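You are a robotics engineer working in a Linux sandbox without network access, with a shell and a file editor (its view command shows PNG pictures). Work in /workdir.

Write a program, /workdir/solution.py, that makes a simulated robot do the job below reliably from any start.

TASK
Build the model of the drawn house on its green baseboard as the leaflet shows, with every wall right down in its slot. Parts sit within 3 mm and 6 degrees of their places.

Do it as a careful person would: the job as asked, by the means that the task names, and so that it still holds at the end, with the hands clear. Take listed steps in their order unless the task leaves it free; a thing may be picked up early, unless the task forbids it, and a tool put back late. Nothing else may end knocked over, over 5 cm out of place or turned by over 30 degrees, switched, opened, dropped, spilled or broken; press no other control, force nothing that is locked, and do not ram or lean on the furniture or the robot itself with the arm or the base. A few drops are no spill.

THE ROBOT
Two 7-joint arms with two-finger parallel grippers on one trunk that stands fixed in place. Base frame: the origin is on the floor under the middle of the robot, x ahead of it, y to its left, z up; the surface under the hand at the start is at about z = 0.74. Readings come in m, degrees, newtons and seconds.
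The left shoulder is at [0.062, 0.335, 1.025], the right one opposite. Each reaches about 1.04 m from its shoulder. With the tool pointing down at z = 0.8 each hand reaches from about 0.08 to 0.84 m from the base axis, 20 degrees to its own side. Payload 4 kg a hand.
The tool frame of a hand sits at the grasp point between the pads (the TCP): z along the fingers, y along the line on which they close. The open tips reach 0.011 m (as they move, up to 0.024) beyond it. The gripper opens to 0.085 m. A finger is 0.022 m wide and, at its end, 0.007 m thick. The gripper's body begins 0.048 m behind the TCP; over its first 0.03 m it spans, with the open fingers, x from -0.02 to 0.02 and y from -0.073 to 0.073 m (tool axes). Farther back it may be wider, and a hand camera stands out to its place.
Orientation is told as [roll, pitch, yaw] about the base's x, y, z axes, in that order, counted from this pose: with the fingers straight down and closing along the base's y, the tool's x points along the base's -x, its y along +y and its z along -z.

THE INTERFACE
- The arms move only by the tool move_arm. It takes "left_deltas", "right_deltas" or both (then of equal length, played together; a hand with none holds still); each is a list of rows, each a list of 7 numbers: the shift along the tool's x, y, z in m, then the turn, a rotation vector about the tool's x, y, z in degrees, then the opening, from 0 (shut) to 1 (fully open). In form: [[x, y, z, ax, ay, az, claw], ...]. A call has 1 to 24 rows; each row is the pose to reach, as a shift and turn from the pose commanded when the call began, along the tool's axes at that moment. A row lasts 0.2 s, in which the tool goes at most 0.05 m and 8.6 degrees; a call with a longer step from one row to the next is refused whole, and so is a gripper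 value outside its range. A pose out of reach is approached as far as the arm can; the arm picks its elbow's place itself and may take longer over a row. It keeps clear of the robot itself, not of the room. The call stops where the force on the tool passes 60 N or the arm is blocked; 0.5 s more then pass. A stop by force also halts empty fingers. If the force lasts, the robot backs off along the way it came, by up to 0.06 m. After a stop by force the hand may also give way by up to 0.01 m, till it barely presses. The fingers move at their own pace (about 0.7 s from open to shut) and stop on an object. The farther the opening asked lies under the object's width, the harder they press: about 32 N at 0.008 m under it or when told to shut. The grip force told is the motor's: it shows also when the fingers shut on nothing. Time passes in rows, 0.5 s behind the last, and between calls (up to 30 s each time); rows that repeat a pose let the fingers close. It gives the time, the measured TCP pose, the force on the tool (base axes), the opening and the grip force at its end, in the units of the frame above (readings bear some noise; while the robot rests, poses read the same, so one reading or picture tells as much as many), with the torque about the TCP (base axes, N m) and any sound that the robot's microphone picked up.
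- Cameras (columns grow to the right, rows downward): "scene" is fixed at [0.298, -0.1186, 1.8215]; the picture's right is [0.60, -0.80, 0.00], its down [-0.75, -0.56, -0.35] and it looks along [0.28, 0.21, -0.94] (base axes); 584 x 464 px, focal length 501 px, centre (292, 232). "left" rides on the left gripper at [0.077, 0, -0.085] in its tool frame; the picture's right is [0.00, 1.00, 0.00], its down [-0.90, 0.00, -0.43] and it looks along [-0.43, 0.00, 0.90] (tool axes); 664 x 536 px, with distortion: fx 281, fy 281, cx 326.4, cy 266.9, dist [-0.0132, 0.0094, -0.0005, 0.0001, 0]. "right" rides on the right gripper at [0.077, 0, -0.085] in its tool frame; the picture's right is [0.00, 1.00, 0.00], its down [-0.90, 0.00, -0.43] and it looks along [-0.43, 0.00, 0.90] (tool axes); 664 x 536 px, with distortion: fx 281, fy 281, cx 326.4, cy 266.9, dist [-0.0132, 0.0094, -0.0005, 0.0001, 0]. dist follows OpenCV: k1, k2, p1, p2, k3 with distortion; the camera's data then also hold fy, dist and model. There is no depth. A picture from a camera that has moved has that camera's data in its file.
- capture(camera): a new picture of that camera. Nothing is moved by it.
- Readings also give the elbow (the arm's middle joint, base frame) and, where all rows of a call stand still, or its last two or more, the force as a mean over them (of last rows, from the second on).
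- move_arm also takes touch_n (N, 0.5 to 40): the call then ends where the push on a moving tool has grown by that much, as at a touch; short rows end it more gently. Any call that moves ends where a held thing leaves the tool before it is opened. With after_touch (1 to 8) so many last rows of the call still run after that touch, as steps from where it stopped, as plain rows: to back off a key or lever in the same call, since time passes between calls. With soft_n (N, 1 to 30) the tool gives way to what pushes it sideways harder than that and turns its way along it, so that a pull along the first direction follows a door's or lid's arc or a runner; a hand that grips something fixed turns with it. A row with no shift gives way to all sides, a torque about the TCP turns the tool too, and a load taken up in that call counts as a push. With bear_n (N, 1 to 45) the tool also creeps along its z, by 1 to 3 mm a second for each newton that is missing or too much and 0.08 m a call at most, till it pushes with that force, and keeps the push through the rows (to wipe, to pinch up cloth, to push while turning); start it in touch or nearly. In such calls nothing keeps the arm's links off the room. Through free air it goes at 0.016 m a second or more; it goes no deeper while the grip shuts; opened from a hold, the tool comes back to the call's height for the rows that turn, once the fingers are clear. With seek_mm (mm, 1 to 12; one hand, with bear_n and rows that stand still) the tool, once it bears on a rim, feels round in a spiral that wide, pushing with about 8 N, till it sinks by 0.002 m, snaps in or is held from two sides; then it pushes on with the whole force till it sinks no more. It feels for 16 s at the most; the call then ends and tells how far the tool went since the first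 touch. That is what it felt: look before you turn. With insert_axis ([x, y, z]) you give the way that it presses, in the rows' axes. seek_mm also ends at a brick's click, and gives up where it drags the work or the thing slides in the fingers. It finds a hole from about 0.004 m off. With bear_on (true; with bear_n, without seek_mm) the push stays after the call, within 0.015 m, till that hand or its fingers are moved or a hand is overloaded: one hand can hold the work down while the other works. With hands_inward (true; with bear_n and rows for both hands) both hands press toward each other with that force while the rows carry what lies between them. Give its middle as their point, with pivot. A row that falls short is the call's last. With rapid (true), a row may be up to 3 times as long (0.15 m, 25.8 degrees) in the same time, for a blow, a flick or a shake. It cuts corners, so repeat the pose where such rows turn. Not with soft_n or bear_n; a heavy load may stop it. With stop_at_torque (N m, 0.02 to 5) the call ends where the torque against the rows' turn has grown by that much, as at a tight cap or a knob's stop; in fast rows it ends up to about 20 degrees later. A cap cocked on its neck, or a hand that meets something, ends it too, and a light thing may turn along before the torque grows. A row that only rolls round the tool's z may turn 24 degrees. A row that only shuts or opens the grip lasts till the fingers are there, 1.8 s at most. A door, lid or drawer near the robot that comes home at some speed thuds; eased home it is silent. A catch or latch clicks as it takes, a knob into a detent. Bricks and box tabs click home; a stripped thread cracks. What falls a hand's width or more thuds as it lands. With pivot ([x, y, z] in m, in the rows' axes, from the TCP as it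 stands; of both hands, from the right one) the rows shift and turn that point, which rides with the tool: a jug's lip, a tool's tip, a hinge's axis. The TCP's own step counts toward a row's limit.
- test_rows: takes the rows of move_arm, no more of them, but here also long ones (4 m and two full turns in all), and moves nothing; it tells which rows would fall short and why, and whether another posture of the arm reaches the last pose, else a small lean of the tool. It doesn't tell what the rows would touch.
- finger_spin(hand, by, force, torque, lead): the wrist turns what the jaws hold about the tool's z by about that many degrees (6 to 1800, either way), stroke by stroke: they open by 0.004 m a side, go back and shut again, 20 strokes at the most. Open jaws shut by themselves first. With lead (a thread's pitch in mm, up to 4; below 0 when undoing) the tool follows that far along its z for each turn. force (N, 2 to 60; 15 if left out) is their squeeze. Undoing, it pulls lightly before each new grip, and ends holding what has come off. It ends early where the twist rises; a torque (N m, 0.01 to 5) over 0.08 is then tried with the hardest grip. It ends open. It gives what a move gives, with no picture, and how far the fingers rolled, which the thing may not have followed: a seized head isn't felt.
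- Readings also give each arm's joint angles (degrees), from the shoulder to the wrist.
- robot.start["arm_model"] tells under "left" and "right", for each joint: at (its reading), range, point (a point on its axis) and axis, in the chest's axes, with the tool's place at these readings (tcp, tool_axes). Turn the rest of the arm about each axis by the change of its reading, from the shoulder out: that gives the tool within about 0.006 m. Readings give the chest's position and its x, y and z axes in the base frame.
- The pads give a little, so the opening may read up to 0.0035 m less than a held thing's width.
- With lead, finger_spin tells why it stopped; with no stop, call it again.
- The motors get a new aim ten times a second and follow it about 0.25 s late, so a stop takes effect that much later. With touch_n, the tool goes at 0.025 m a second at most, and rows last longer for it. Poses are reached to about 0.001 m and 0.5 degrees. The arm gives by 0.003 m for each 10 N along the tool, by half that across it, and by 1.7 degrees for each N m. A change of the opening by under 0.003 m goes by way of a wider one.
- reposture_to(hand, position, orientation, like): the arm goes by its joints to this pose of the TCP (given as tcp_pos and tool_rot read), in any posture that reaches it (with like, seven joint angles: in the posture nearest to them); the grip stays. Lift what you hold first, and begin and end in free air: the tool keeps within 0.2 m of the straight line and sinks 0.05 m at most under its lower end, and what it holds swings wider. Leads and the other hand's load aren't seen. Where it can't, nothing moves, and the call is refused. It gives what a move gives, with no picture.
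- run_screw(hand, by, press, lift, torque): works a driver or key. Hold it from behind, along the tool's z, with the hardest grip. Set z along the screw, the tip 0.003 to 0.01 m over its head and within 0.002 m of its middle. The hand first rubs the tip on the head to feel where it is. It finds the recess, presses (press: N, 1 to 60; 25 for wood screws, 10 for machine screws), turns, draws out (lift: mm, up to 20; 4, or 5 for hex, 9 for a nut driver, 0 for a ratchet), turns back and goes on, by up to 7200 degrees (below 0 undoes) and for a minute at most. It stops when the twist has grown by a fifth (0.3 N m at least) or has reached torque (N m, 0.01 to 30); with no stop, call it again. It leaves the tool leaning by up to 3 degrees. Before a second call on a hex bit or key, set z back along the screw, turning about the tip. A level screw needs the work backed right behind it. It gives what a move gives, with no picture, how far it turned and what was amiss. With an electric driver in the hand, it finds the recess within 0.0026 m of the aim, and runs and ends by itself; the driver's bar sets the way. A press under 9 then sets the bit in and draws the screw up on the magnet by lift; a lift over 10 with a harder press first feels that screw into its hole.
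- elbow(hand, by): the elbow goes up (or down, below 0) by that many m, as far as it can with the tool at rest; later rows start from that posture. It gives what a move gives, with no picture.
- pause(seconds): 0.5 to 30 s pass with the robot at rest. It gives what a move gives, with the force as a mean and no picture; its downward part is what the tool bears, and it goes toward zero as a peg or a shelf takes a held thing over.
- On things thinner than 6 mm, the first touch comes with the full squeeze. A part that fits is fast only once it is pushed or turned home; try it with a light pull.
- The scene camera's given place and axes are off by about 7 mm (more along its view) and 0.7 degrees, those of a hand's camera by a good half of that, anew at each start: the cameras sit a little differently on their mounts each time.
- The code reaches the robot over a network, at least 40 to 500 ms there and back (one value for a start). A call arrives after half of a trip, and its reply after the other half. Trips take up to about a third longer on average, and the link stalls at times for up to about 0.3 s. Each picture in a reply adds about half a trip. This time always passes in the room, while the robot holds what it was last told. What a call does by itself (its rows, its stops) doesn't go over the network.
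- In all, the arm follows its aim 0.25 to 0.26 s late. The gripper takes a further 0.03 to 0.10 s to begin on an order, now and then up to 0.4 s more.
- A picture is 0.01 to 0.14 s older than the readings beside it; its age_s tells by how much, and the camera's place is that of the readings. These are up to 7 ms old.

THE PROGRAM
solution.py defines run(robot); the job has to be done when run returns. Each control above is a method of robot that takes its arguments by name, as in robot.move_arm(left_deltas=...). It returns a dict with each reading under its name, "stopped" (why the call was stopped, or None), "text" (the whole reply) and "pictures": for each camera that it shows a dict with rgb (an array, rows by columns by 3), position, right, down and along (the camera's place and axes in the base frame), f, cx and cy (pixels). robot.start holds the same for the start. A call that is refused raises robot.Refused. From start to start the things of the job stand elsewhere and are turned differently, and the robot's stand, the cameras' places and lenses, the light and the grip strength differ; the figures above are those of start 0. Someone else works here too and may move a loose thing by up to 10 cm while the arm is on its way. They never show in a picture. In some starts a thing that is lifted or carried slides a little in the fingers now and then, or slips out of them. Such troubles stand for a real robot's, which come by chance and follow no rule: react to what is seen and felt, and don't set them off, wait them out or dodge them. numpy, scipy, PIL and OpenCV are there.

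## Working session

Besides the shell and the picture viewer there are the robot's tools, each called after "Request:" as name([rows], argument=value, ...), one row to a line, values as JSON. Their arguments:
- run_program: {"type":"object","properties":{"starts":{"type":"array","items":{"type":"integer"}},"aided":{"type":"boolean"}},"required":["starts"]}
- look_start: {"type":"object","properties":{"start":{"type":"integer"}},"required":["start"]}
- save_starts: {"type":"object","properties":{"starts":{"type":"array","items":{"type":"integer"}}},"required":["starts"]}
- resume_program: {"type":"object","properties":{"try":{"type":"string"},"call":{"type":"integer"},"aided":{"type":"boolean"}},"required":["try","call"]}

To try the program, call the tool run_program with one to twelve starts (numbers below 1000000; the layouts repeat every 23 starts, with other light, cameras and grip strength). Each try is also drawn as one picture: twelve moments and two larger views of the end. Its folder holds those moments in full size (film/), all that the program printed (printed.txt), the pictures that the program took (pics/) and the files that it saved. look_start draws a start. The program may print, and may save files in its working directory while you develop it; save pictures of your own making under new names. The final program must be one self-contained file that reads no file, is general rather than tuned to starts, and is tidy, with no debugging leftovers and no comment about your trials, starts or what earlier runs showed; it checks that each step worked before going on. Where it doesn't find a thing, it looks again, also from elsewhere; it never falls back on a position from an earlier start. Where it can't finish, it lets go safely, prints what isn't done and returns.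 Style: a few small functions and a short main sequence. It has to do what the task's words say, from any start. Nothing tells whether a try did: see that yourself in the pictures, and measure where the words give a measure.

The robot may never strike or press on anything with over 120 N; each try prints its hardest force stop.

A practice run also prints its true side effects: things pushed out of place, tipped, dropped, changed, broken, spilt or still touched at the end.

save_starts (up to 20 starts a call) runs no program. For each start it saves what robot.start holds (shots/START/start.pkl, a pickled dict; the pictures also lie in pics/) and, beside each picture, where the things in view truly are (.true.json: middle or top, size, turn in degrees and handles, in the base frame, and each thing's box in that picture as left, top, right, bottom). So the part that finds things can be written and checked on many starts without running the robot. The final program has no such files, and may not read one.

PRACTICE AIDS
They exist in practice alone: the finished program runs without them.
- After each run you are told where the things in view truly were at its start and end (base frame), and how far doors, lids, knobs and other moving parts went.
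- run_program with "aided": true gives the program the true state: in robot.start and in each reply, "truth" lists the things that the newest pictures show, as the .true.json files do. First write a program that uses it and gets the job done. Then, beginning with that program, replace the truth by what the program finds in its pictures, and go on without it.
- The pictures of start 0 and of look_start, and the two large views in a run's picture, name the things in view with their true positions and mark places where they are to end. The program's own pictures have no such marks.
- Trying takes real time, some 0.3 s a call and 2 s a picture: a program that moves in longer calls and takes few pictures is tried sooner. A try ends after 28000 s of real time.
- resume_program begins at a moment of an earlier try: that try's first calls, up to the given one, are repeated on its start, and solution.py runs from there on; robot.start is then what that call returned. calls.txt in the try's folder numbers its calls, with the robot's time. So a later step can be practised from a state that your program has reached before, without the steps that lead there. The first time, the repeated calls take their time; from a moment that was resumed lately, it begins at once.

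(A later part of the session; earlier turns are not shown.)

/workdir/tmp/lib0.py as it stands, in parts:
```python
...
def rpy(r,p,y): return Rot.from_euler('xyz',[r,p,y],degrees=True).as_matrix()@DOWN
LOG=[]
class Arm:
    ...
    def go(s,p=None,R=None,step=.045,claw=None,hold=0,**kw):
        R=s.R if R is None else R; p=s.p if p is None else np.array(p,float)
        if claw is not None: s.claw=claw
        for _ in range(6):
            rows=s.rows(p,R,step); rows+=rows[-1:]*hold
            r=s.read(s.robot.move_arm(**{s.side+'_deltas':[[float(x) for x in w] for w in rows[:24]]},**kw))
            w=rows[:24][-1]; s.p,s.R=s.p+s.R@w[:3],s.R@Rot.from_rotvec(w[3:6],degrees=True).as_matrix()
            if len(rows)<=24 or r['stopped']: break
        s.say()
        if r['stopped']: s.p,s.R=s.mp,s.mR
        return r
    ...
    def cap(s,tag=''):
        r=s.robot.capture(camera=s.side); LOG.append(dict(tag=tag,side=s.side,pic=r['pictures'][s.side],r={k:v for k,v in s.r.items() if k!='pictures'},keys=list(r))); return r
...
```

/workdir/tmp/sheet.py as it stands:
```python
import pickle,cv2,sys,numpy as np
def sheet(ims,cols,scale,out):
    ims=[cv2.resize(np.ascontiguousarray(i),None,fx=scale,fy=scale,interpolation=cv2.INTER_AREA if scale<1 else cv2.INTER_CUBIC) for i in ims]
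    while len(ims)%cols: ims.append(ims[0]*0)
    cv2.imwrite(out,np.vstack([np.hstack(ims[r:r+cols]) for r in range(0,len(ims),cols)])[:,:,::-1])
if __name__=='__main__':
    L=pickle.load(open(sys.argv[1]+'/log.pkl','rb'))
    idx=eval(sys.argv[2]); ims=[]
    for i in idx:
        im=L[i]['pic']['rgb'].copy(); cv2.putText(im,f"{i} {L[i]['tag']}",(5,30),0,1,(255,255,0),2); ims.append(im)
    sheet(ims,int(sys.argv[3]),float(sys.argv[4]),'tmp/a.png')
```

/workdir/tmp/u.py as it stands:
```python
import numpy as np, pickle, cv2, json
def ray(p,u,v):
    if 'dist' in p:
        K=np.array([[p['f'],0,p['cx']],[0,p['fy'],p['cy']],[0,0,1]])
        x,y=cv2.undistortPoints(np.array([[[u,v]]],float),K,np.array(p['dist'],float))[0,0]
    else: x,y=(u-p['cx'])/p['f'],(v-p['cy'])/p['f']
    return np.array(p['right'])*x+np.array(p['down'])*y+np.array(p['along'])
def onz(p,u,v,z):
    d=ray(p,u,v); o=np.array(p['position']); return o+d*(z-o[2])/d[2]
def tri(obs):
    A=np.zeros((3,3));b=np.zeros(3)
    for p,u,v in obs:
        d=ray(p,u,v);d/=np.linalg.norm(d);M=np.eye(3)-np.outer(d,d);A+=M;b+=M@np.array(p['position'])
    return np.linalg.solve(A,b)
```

View /workdir/tmp/a.png

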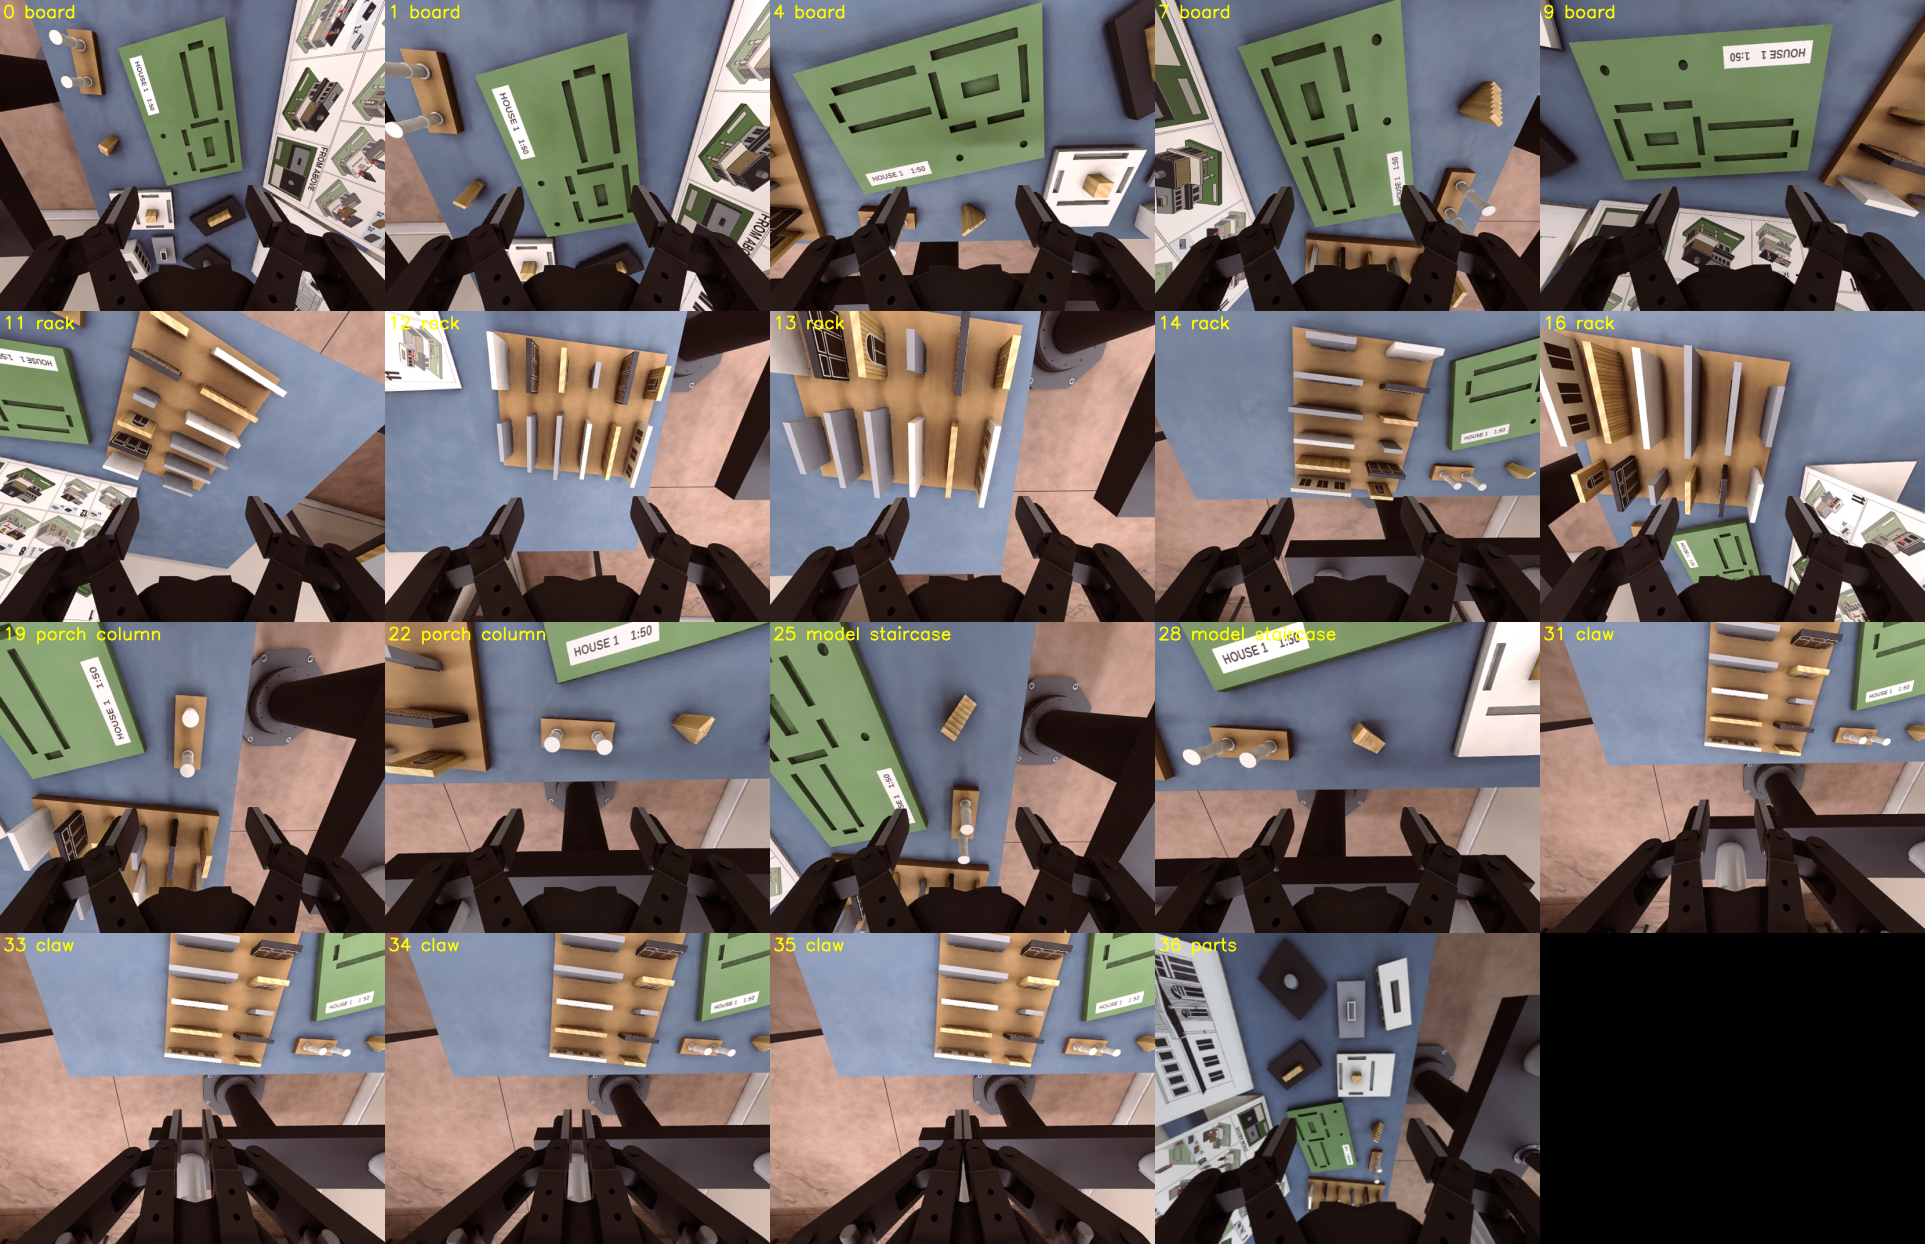

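```bash
cd /workdir; sed -i "s/if r\['stopped'\]: s.p,s.R=s.mp,s.mR/if r['stopped'] or 'out of reach' in r['text']: s.p,s.R=s.mp,s.mR/" tmp/lib0.py
grep "stopped in row" runs/005_start4/printed.txt | cut -c150-
python - <<'E'
import pickle,sys,numpy as np
sys.path.insert(0,'tmp')
from lib0 import *
L=pickle.load(open('runs/005_start4/log.pkl','rb'))
o=[]
for l in L[:-1]:
    p=l['pic'];r=l['r'];R=rpy(*r['left_tool_rot']);t=np.array(r['left_tcp_pos'])
    C=np.c_[p['right'],p['down'],p['along']]
    o.append([*(R.T@(p['position']-t))*1e3,*Rot.from_matrix(R.T@C).as_euler('xyz',degrees=True)])
print(np.mean(o,0),np.std(o,0))
o=[]
for i in range(23):
  d=pickle.load(open(f'shots/{i}/start.pkl','rb'))
  for s in ['left','right']:
    p=d['pictures'][s];R=rpy(*d[s+'_tool_rot']);t=np.array(d[s+'_tcp_pos']);C=np.c_[p['right'],p['down'],p['along']]
    o.append([*(R.T@(p['position']-t))*1e3,*Rot.from_matrix(R.T@C).as_euler('xyz',degrees=True),p['f'],p['cx'],p['dist'][0]])
print(np.mean(o,0),np.std(o,0))
from u import *
p=L[36]['pic']
for uv in [(1291,978),(1351,1009),(1393,993),(1294,1070),(1364,1077)]:
    print(onz(p,(uv[0]-1155)/.58,(uv[1]-933)/.58,.76))
E
```

```text
d in row 10 (left hand): the force on the tool changed by as much as was asked; the commanded pose now lies on the row's line, as far along as the tool got"]
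[ 76.6758  -0.0774 -84.3728 -25.4751   0.0051  89.9619] [0.5637 0.6411 0.2302 0.0558 0.0501 0.0467]
[ 76.9117  -0.0004 -84.5344 -25.4907  -0.0202  89.9999 281.     326.4     -0.0132] [0.6416 0.6135 0.2898 0.0538 0.0506 0.0614 0.     0.     0.    ]
[ 0.6567 -0.488   0.76  ]
[ 0.5371 -0.4331  0.76  ]
[ 0.4521 -0.4628  0.76  ]
[ 0.6752 -0.2968  0.76  ]
[ 0.5012 -0.279   0.76  ]
```

```bash
cd /workdir; cat tmp/lib0.py > solution.py; cat >> solution.py <<'E'
def run(robot):
  try:
    L,R=Arm(robot,'left'),Arm(robot,'right')
    def view(A,target,yaw,d,pitch=0,tag=''):
        Rm=rpy(0,pitch,yaw); v=np.array([-.2,0,.98]); c=np.array(target)-Rm@v*d
        A.go(c-Rm@np.array([.077,0,-.085]),Rm,hold=1); A.cap(tag)
    L.go([.4,.35,1.05],rpy(0,0,40))
    R.go([.5,-.3,1.0],rpy(0,0,-90))
    V=[(-90,.2,0),(180,.2,-20),(100,.2,0),(180,.2,10),(-100,.19,-25),(-30,.19,-25)]
    for n,p in [('roof',[.657,-.488,.75]),('wroof',[.537,-.433,.75]),('storey',[.455,-.455,.78]),('wdeck',[.675,-.297,.75]),('deck',[.5,-.279,.76]),('board',[.618,-.1,.758])]:
        for yaw,d,pitch in V:
            if p[0]>.6 and yaw==180: pitch+=20
            view(R,p,yaw,d,pitch,n)
    R.cap('again');R.go(hold=2);R.cap('again')
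    for k in range(3):
        R.go(R.p+[.002,0,0],hold=1);R.cap('step')
    for k in range(3):
        R.go(R.p+[0,.02,0],hold=1);R.cap('step')
  finally:
    pickle.dump(LOG,open('log.pkl','wb'))
E
```

```text
(no output)
```

Request:
run_program(starts=[4])

```text
start 4: the program ran to its end; ended at 156 s after 89 calls; force stops 0; side effects: none; picture: runs/006_start4/film.png
truly, at the start (base frame, m): model baseboard middle [0.618, -0.059, 0.749], turned -77.0 degrees; arched door wall middle [0.578, 0.182, 0.777], turned -97.0 degrees; arched window wall middle [0.429, 0.2, 0.777], turned -97.0 degrees; tall glazed wall middle [0.478, 0.194, 0.777], turned -97.0 degrees; short plain wall middle [0.677, 0.17, 0.777], turned -97.0 degrees; long plain wall middle [0.543, 0.309, 0.777], turned -97.0 degrees; wing end wall middle [0.528, 0.188, 0.777], turned -97.0 degrees; wing back wall middle [0.593, 0.303, 0.777], turned -97.0 degrees; wing window wall middle [0.444, 0.322, 0.777], turned -97.0 degrees; short upper wall middle [0.692, 0.291, 0.774], turned -97.0 degrees; long upper wall middle [0.642, 0.297, 0.774], turned -97.0 degrees; low glazed wall middle [0.627, 0.176, 0.774], turned -97.0 degrees; long boarded wall middle [0.493, 0.315, 0.774], turned -97.0 degrees; porch column middle [0.454, 0.054, 0.777], turned -94.0 degrees; porch column middle [0.45, 0.005, 0.777], turned -94.0 degrees; model staircase middle [0.457, -0.113, 0.766], turned 52.0 degrees
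truly, at the end (base frame, m): model baseboard middle [0.618, -0.059, 0.749], turned -77.0 degrees; arched door wall middle [0.578, 0.182, 0.777], turned -97.0 degrees; arched window wall middle [0.429, 0.2, 0.777], turned -97.0 degrees; tall glazed wall middle [0.478, 0.194, 0.777], turned -97.0 degrees; short plain wall middle [0.677, 0.17, 0.777], turned -97.0 degrees; long plain wall middle [0.543, 0.309, 0.777], turned -97.0 degrees; wing end wall middle [0.528, 0.188, 0.777], turned -97.0 degrees; wing back wall middle [0.593, 0.303, 0.777], turned -97.0 degrees; wing window wall middle [0.444, 0.322, 0.777], turned -97.0 degrees; short upper wall middle [0.692, 0.291, 0.774], turned -97.0 degrees; long upper wall middle [0.642, 0.297, 0.774], turned -97.0 degrees; low glazed wall middle [0.627, 0.176, 0.774], turned -97.0 degrees; long boarded wall middle [0.493, 0.315, 0.774], turned -97.0 degrees; porch column middle [0.454, 0.054, 0.777], turned -94.0 degrees; porch column middle [0.45, 0.005, 0.777], turned -94.0 degrees; model staircase middle [0.457, -0.113, 0.766], turned 52.0 degrees
 78. -14.] []
r 107.2 [ 0.4933 -0.2425  0.8706] err [-0.3  0.1 -0.4] [ 0.2 -0.2 -0.1] F [-0.5, -0.7, -0.2] gap 0.0851 0.0 [ 13.  30.   3. 103.  -2.  48. -89.] []
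r 111.0 [ 0.4443 -0.2791  0.8632] err [ 0.  -0.1  0.3] [-0.3  0.1 -0.2] F [0.4, 0.1, 0.6] gap 0.0851 0.0 [ -5.  22. -17. 122.  18.  28. -26.] []
r 114.9 [ 0.501  -0.2712  0.8677] err [-0.3  0.5 -0.5] [ 0.1  0.1 -0. ] F [0.5, -0.2, -0.4] gap 0.0851 0.1 [  4.  42. -29.  91.  40.  73.  31.] []
r 118.5 [ 0.4933 -0.275   0.8682] err [-0.3  0.3 -0. ] [-0.   0.4  0. ] F [0.2, 0.3, -0.7] gap 0.0851 0.1 [-10.  30. -40. 122.  69.  42.  69.] []
r 121.9 [ 0.6181 -0.1362  0.8679] err [ 0.1  0.8 -1.1] [-0.   0.3  0.2] F [0.0, -0.8, 0.6] gap 0.0851 0.0 [  2.  53. -38.  67.  31.  70.  51.] []
r 125.9 [ 0.5807 -0.0997  0.8685] err [-0.3  0.3 -0.5] [0.  0.1 0. ] F [-0.2, -0.4, -0.4] gap 0.0851 0.0 [ 15.  46. -18.  74.  14.  63. -34.] []
r 129.8 [ 0.6108 -0.0636  0.8687] err [-0.8 -0.  -0.3] [0.1 0.  0. ] F [-0.1, 0.0, 0.7] gap 0.0851 0.1 [  26.   50.    2.   63.   -2.   68. -105.] []
r 133.7 [ 0.5299 -0.1008  0.8358] err [-0.6 -0.8  0.2] [ 0.1 -0.  -0. ] F [0.3, 0.5, 0.6] gap 0.0851 0.1 [ 50.  34.  20. 117.  47.   8. -81.] []
r 138.0 [ 0.6195 -0.0927  0.8658] err [ 0.2 -0.  -0.4] [-0.1  0.2  0. ] F [0.1, 0.4, -0.1] gap 0.0851 0.0 [ 24.  68. -32.  35.  45. 102.  38.] []
r 141.4 [ 0.6106 -0.0959  0.8662] err [-1.   0.4 -0. ] [-0.  -0.1  0.1] F [0.8, 0.4, -0.2] gap 0.0851 0.1 [ 11.  50. -43.  85.  65.  64.  74.] []
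r 144.2 [ 0.6106 -0.0959  0.8658] err [-1.   0.4 -0.4] [ 0.  -0.   0.1] F [0.4, -0.2, 0.6] gap 0.0851 0.0 [ 11.  50. -43.  85.  65.  64.  74.] []
r 146.0 [ 0.6132 -0.0963  0.8655] err [-0.4 -0.  -0.7] [ 0.  -0.   0.1] F [0.7, 0.8, -0.3] gap 0.0851 0.1 [ 11.  50. -43.  84.  65.  64.  75.] []
r 147.8 [ 0.6155 -0.0964  0.8659] err [-0.1 -0.1 -0.3] [ 0.  -0.   0.1] F [0.2, 0.1, 0.4] gap 0.0851 0.0 [ 11.  50. -43.  84.  65.  64.  75.] []
r 149.7 [ 0.617  -0.0965  0.8661] err [-0.6 -0.2 -0.1] [ 0.  -0.   0.1] F [0.4, 0.3, 0.2] gap 0.0851 0.1 [ 11.  50. -43.  83.  65.  64.  76.] []
r 151.6 [ 0.617  -0.0761  0.8652] err [-0.6  0.2 -1. ] [-0.1  0.   0.1] F [-0.6, -1.0, -0.6] gap 0.0851 0.1 [ 14.  52. -42.  81.  64.  66.  75.] []
r 153.5 [ 0.6168 -0.0557  0.8655] err [-0.8  0.6 -0.7] [-0.1  0.   0.1] F [0.7, 0.4, -0.1] gap 0.0851 0.0 [ 16.  53. -42.  78.  64.  67.  75.] []
r 155.4 [ 0.6162 -0.0362  0.8653] err [-1.4  0.1 -0.9] [-0.1  0.   0.1] F [0.2, 0.4, -1.0] gap 0.0851 0.1 [ 18.  54. -42.  75.  63.  69.  76.] []
```

```bash
cd /workdir; python tmp/sheet.py runs/006_start4 "[0,3,6,9,11,12,13,14,18,21,24,27]" 4 .74
```

```text
(no output)
```

View /workdir/tmp/a.png

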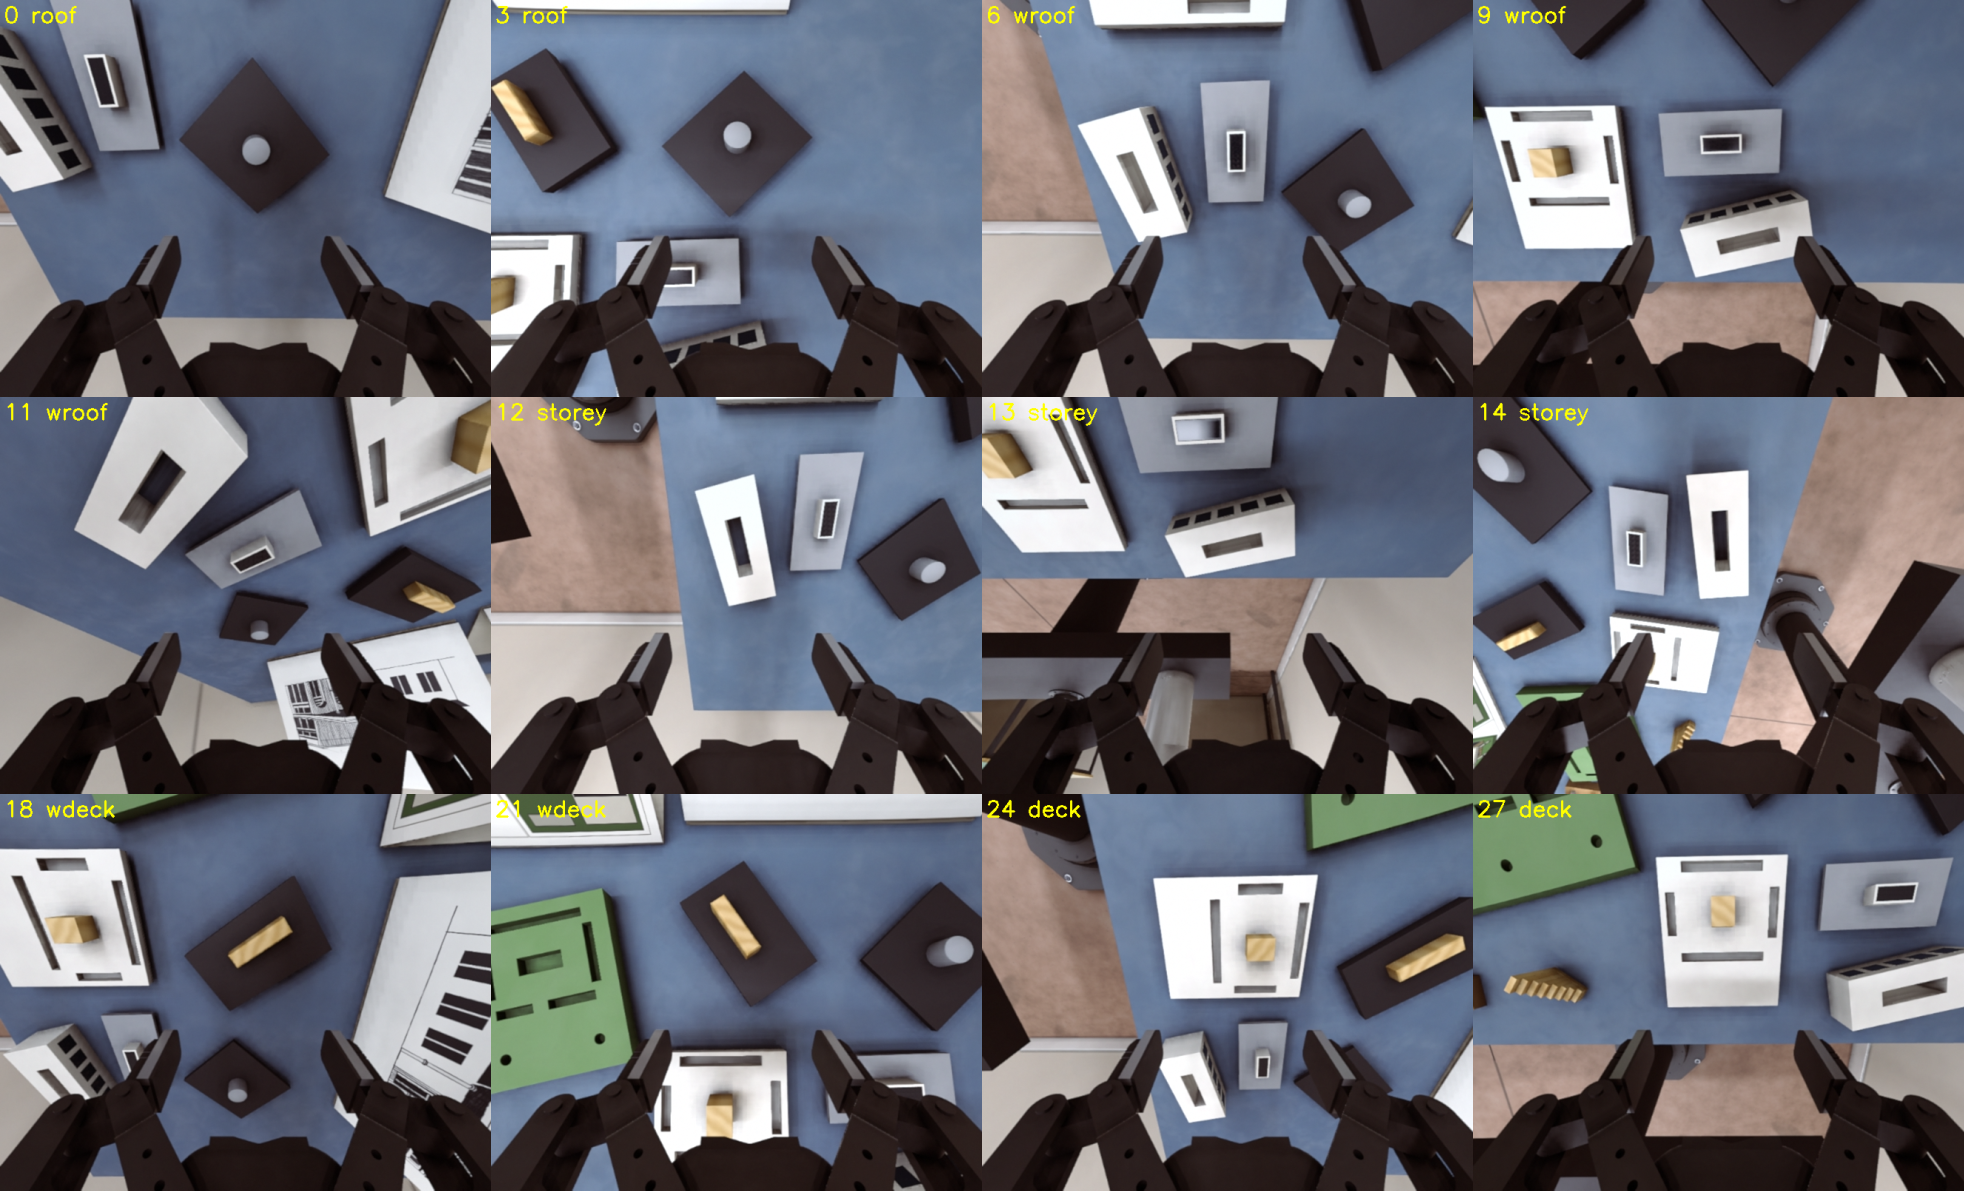

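```bash
cd /workdir; cat >> tmp/u.py <<'E'
def proj(p,X):
    C=np.c_[p['right'],p['down'],p['along']]; x=(X-p['position'])@C
    a,b=x[...,0]/x[...,2],x[...,1]/x[...,2]; k1,k2,p1,p2,_=p.get('dist',np.zeros(5)); r=a*a+b*b; g=1+k1*r+k2*r*r
    return np.stack([p['f']*(a*g+2*p1*a*b+p2*(r+2*a*a))+p['cx'],p['f']*(b*g+p1*(r+2*b*b)+2*p2*a*b)+p['cy']],-1)
E
python - <<'E'
import pickle,sys,numpy as np
sys.path.insert(0,'tmp')
from u import *
np.set_printoptions(suppress=True,precision=4,linewidth=200)
L=pickle.load(open('runs/005_start4/log.pkl','rb'))
p=L[4]['pic'];a=np.radians(-77)
u,v=np.meshgrid(np.arange(-140,140,.25),-np.arange(-90,90,.25))
X=np.stack([.618+(u*np.cos(a)-v*np.sin(a))/1e3,-.059+(u*np.sin(a)+v*np.cos(a))/1e3,u*0+.758],-1)
im=cv2.remap(p['rgb'],proj(p,X).astype('f4'),None,cv2.INTER_CUBIC)
def crop(i,x,y,w=110,h=110,LL=L): return cv2.resize(LL[i]['pic']['rgb'][y:y+h,x:x+w],(373,373),interpolation=cv2.INTER_CUBIC)
def cr(LL,i,P,w):
    uv=proj(LL[i]['pic'],np.array(P)); return cv2.resize(cv2.getRectSubPix(LL[i]['pic']['rgb'],(w,w),tuple(map(float,uv))),(373,373),interpolation=cv2.INTER_CUBIC)
M=pickle.load(open('runs/006_start4/log.pkl','rb'))
row=np.hstack([cr(M,27,[.457,-.113,.766],130),cr(L,28,[.454,.054,.785],110),cr(L,7,[.457,-.113,.766],110),np.zeros((373,1,3),'u1')])
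cv2.imwrite('tmp/a.png',np.vstack([im,row])[:,:,::-1])
def t(obs):
    return tri([(M[i]['pic'],(x-491*(k%4))/.74,(y-397*(k//4))/.74) for i,k,x,y in obs])
def z(i,k,pts,zz):
    P=np.array([onz(M[i]['pic'],(x-491*(k%4))/.74,(y-397*(k//4))/.74,zz) for x,y in pts]); d=np.roll(P,-1,0)-P
    print(P.mean(0),np.linalg.norm(d,axis=1),np.degrees(np.arctan2(d[:,1],d[:,0])))
print('roof knob',t([(0,0,256,149),(6,2,1356,206),(18,8,237,1089)]))
print('wroof knob',t([(0,0,101,80),(6,2,1237,151),(24,10,1262,1066)]))
print('storey',t([(12,5,738,546),(6,2,1136,181),(24,10,1192,1089)]))
print('wdeck',t([(18,8,259,941),(21,9,734,925),(24,10,1429,957)]))
print('deck',t([(18,8,62,931),(27,11,1723,911),(24,10,1260,949)]))
z(0,0,[(252,58),(329,154),(258,213),(180,140)],.75)
z(6,2,[(1200,82),(1270,80),(1263,201),(1208,202)],.75)
z(6,2,[(1227,131),(1245,131),(1244,172),(1228,172)],.765)
z(12,5,[(695,491),(754,474),(776,596),(729,605)],.79)
z(12,5,[(725,518),(744,514),(753,575),(736,579)],.79)
z(18,8,[(185,956),(293,876),(331,948),(231,1009)],.755)
z(18,8,[(228,954),(283,916),(291,930),(237,967)],.77)
z(27,11,[(1656,856),(1788,855),(1778,1005),(1667,1006)],.758)
z(27,11,[(1711,897),(1735,897),(1735,925),(1711,925)],.778)
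E
```

```text
roof knob [ 0.6708 -0.4895  0.7576]
wroof knob [ 0.5484 -0.4351  0.7618]
storey [ 0.4608 -0.4587  0.7757]
wdeck [ 0.6883 -0.2957  0.7662]
deck [ 0.5287 -0.2861  0.7716]
[ 0.6705 -0.4892  0.75  ] [0.1071 0.0917 0.1074 0.0912] [ -45.5885 -135.3256  134.1576   44.4847]
[ 0.5482 -0.4355  0.75  ] [0.0577 0.1112 0.0578 0.1109] [   1.5952  -88.1737 -178.6277   91.7439]
[ 0.5481 -0.4356  0.765 ] [0.015  0.0359 0.0145 0.0359] [   0.1871  -88.7751 -179.8007   92.014 ]
[ 0.4621 -0.4581  0.79  ] [0.0482 0.1086 0.0478 0.1069] [  14.3112  -75.7817 -167.7368  104.4252]
[ 0.4621 -0.4579  0.79  ] [0.0162 0.0549 0.0166 0.0558] [  11.293   -79.6405 -165.7973  100.0548]
[ 0.6905 -0.3073  0.755 ] [0.1154 0.0717 0.1143 0.0711] [  35.0013  -54.5917 -145.271   126.3036]
[ 0.69   -0.2956  0.77  ] [0.0545 0.0132 0.0549 0.014 ] [  34.7515  -55.2981 -144.4095  123.1785]
[ 0.5027 -0.2874  0.758 ] [0.1129 0.1356 0.1141 0.1356] [ -89.7221 -179.149    90.2805    0.324 ]
[ 0.5238 -0.287   0.778 ] [0.0194 0.0216 0.02   0.0216] [ -90.1297 -178.701    89.8415   -0.4302]
```

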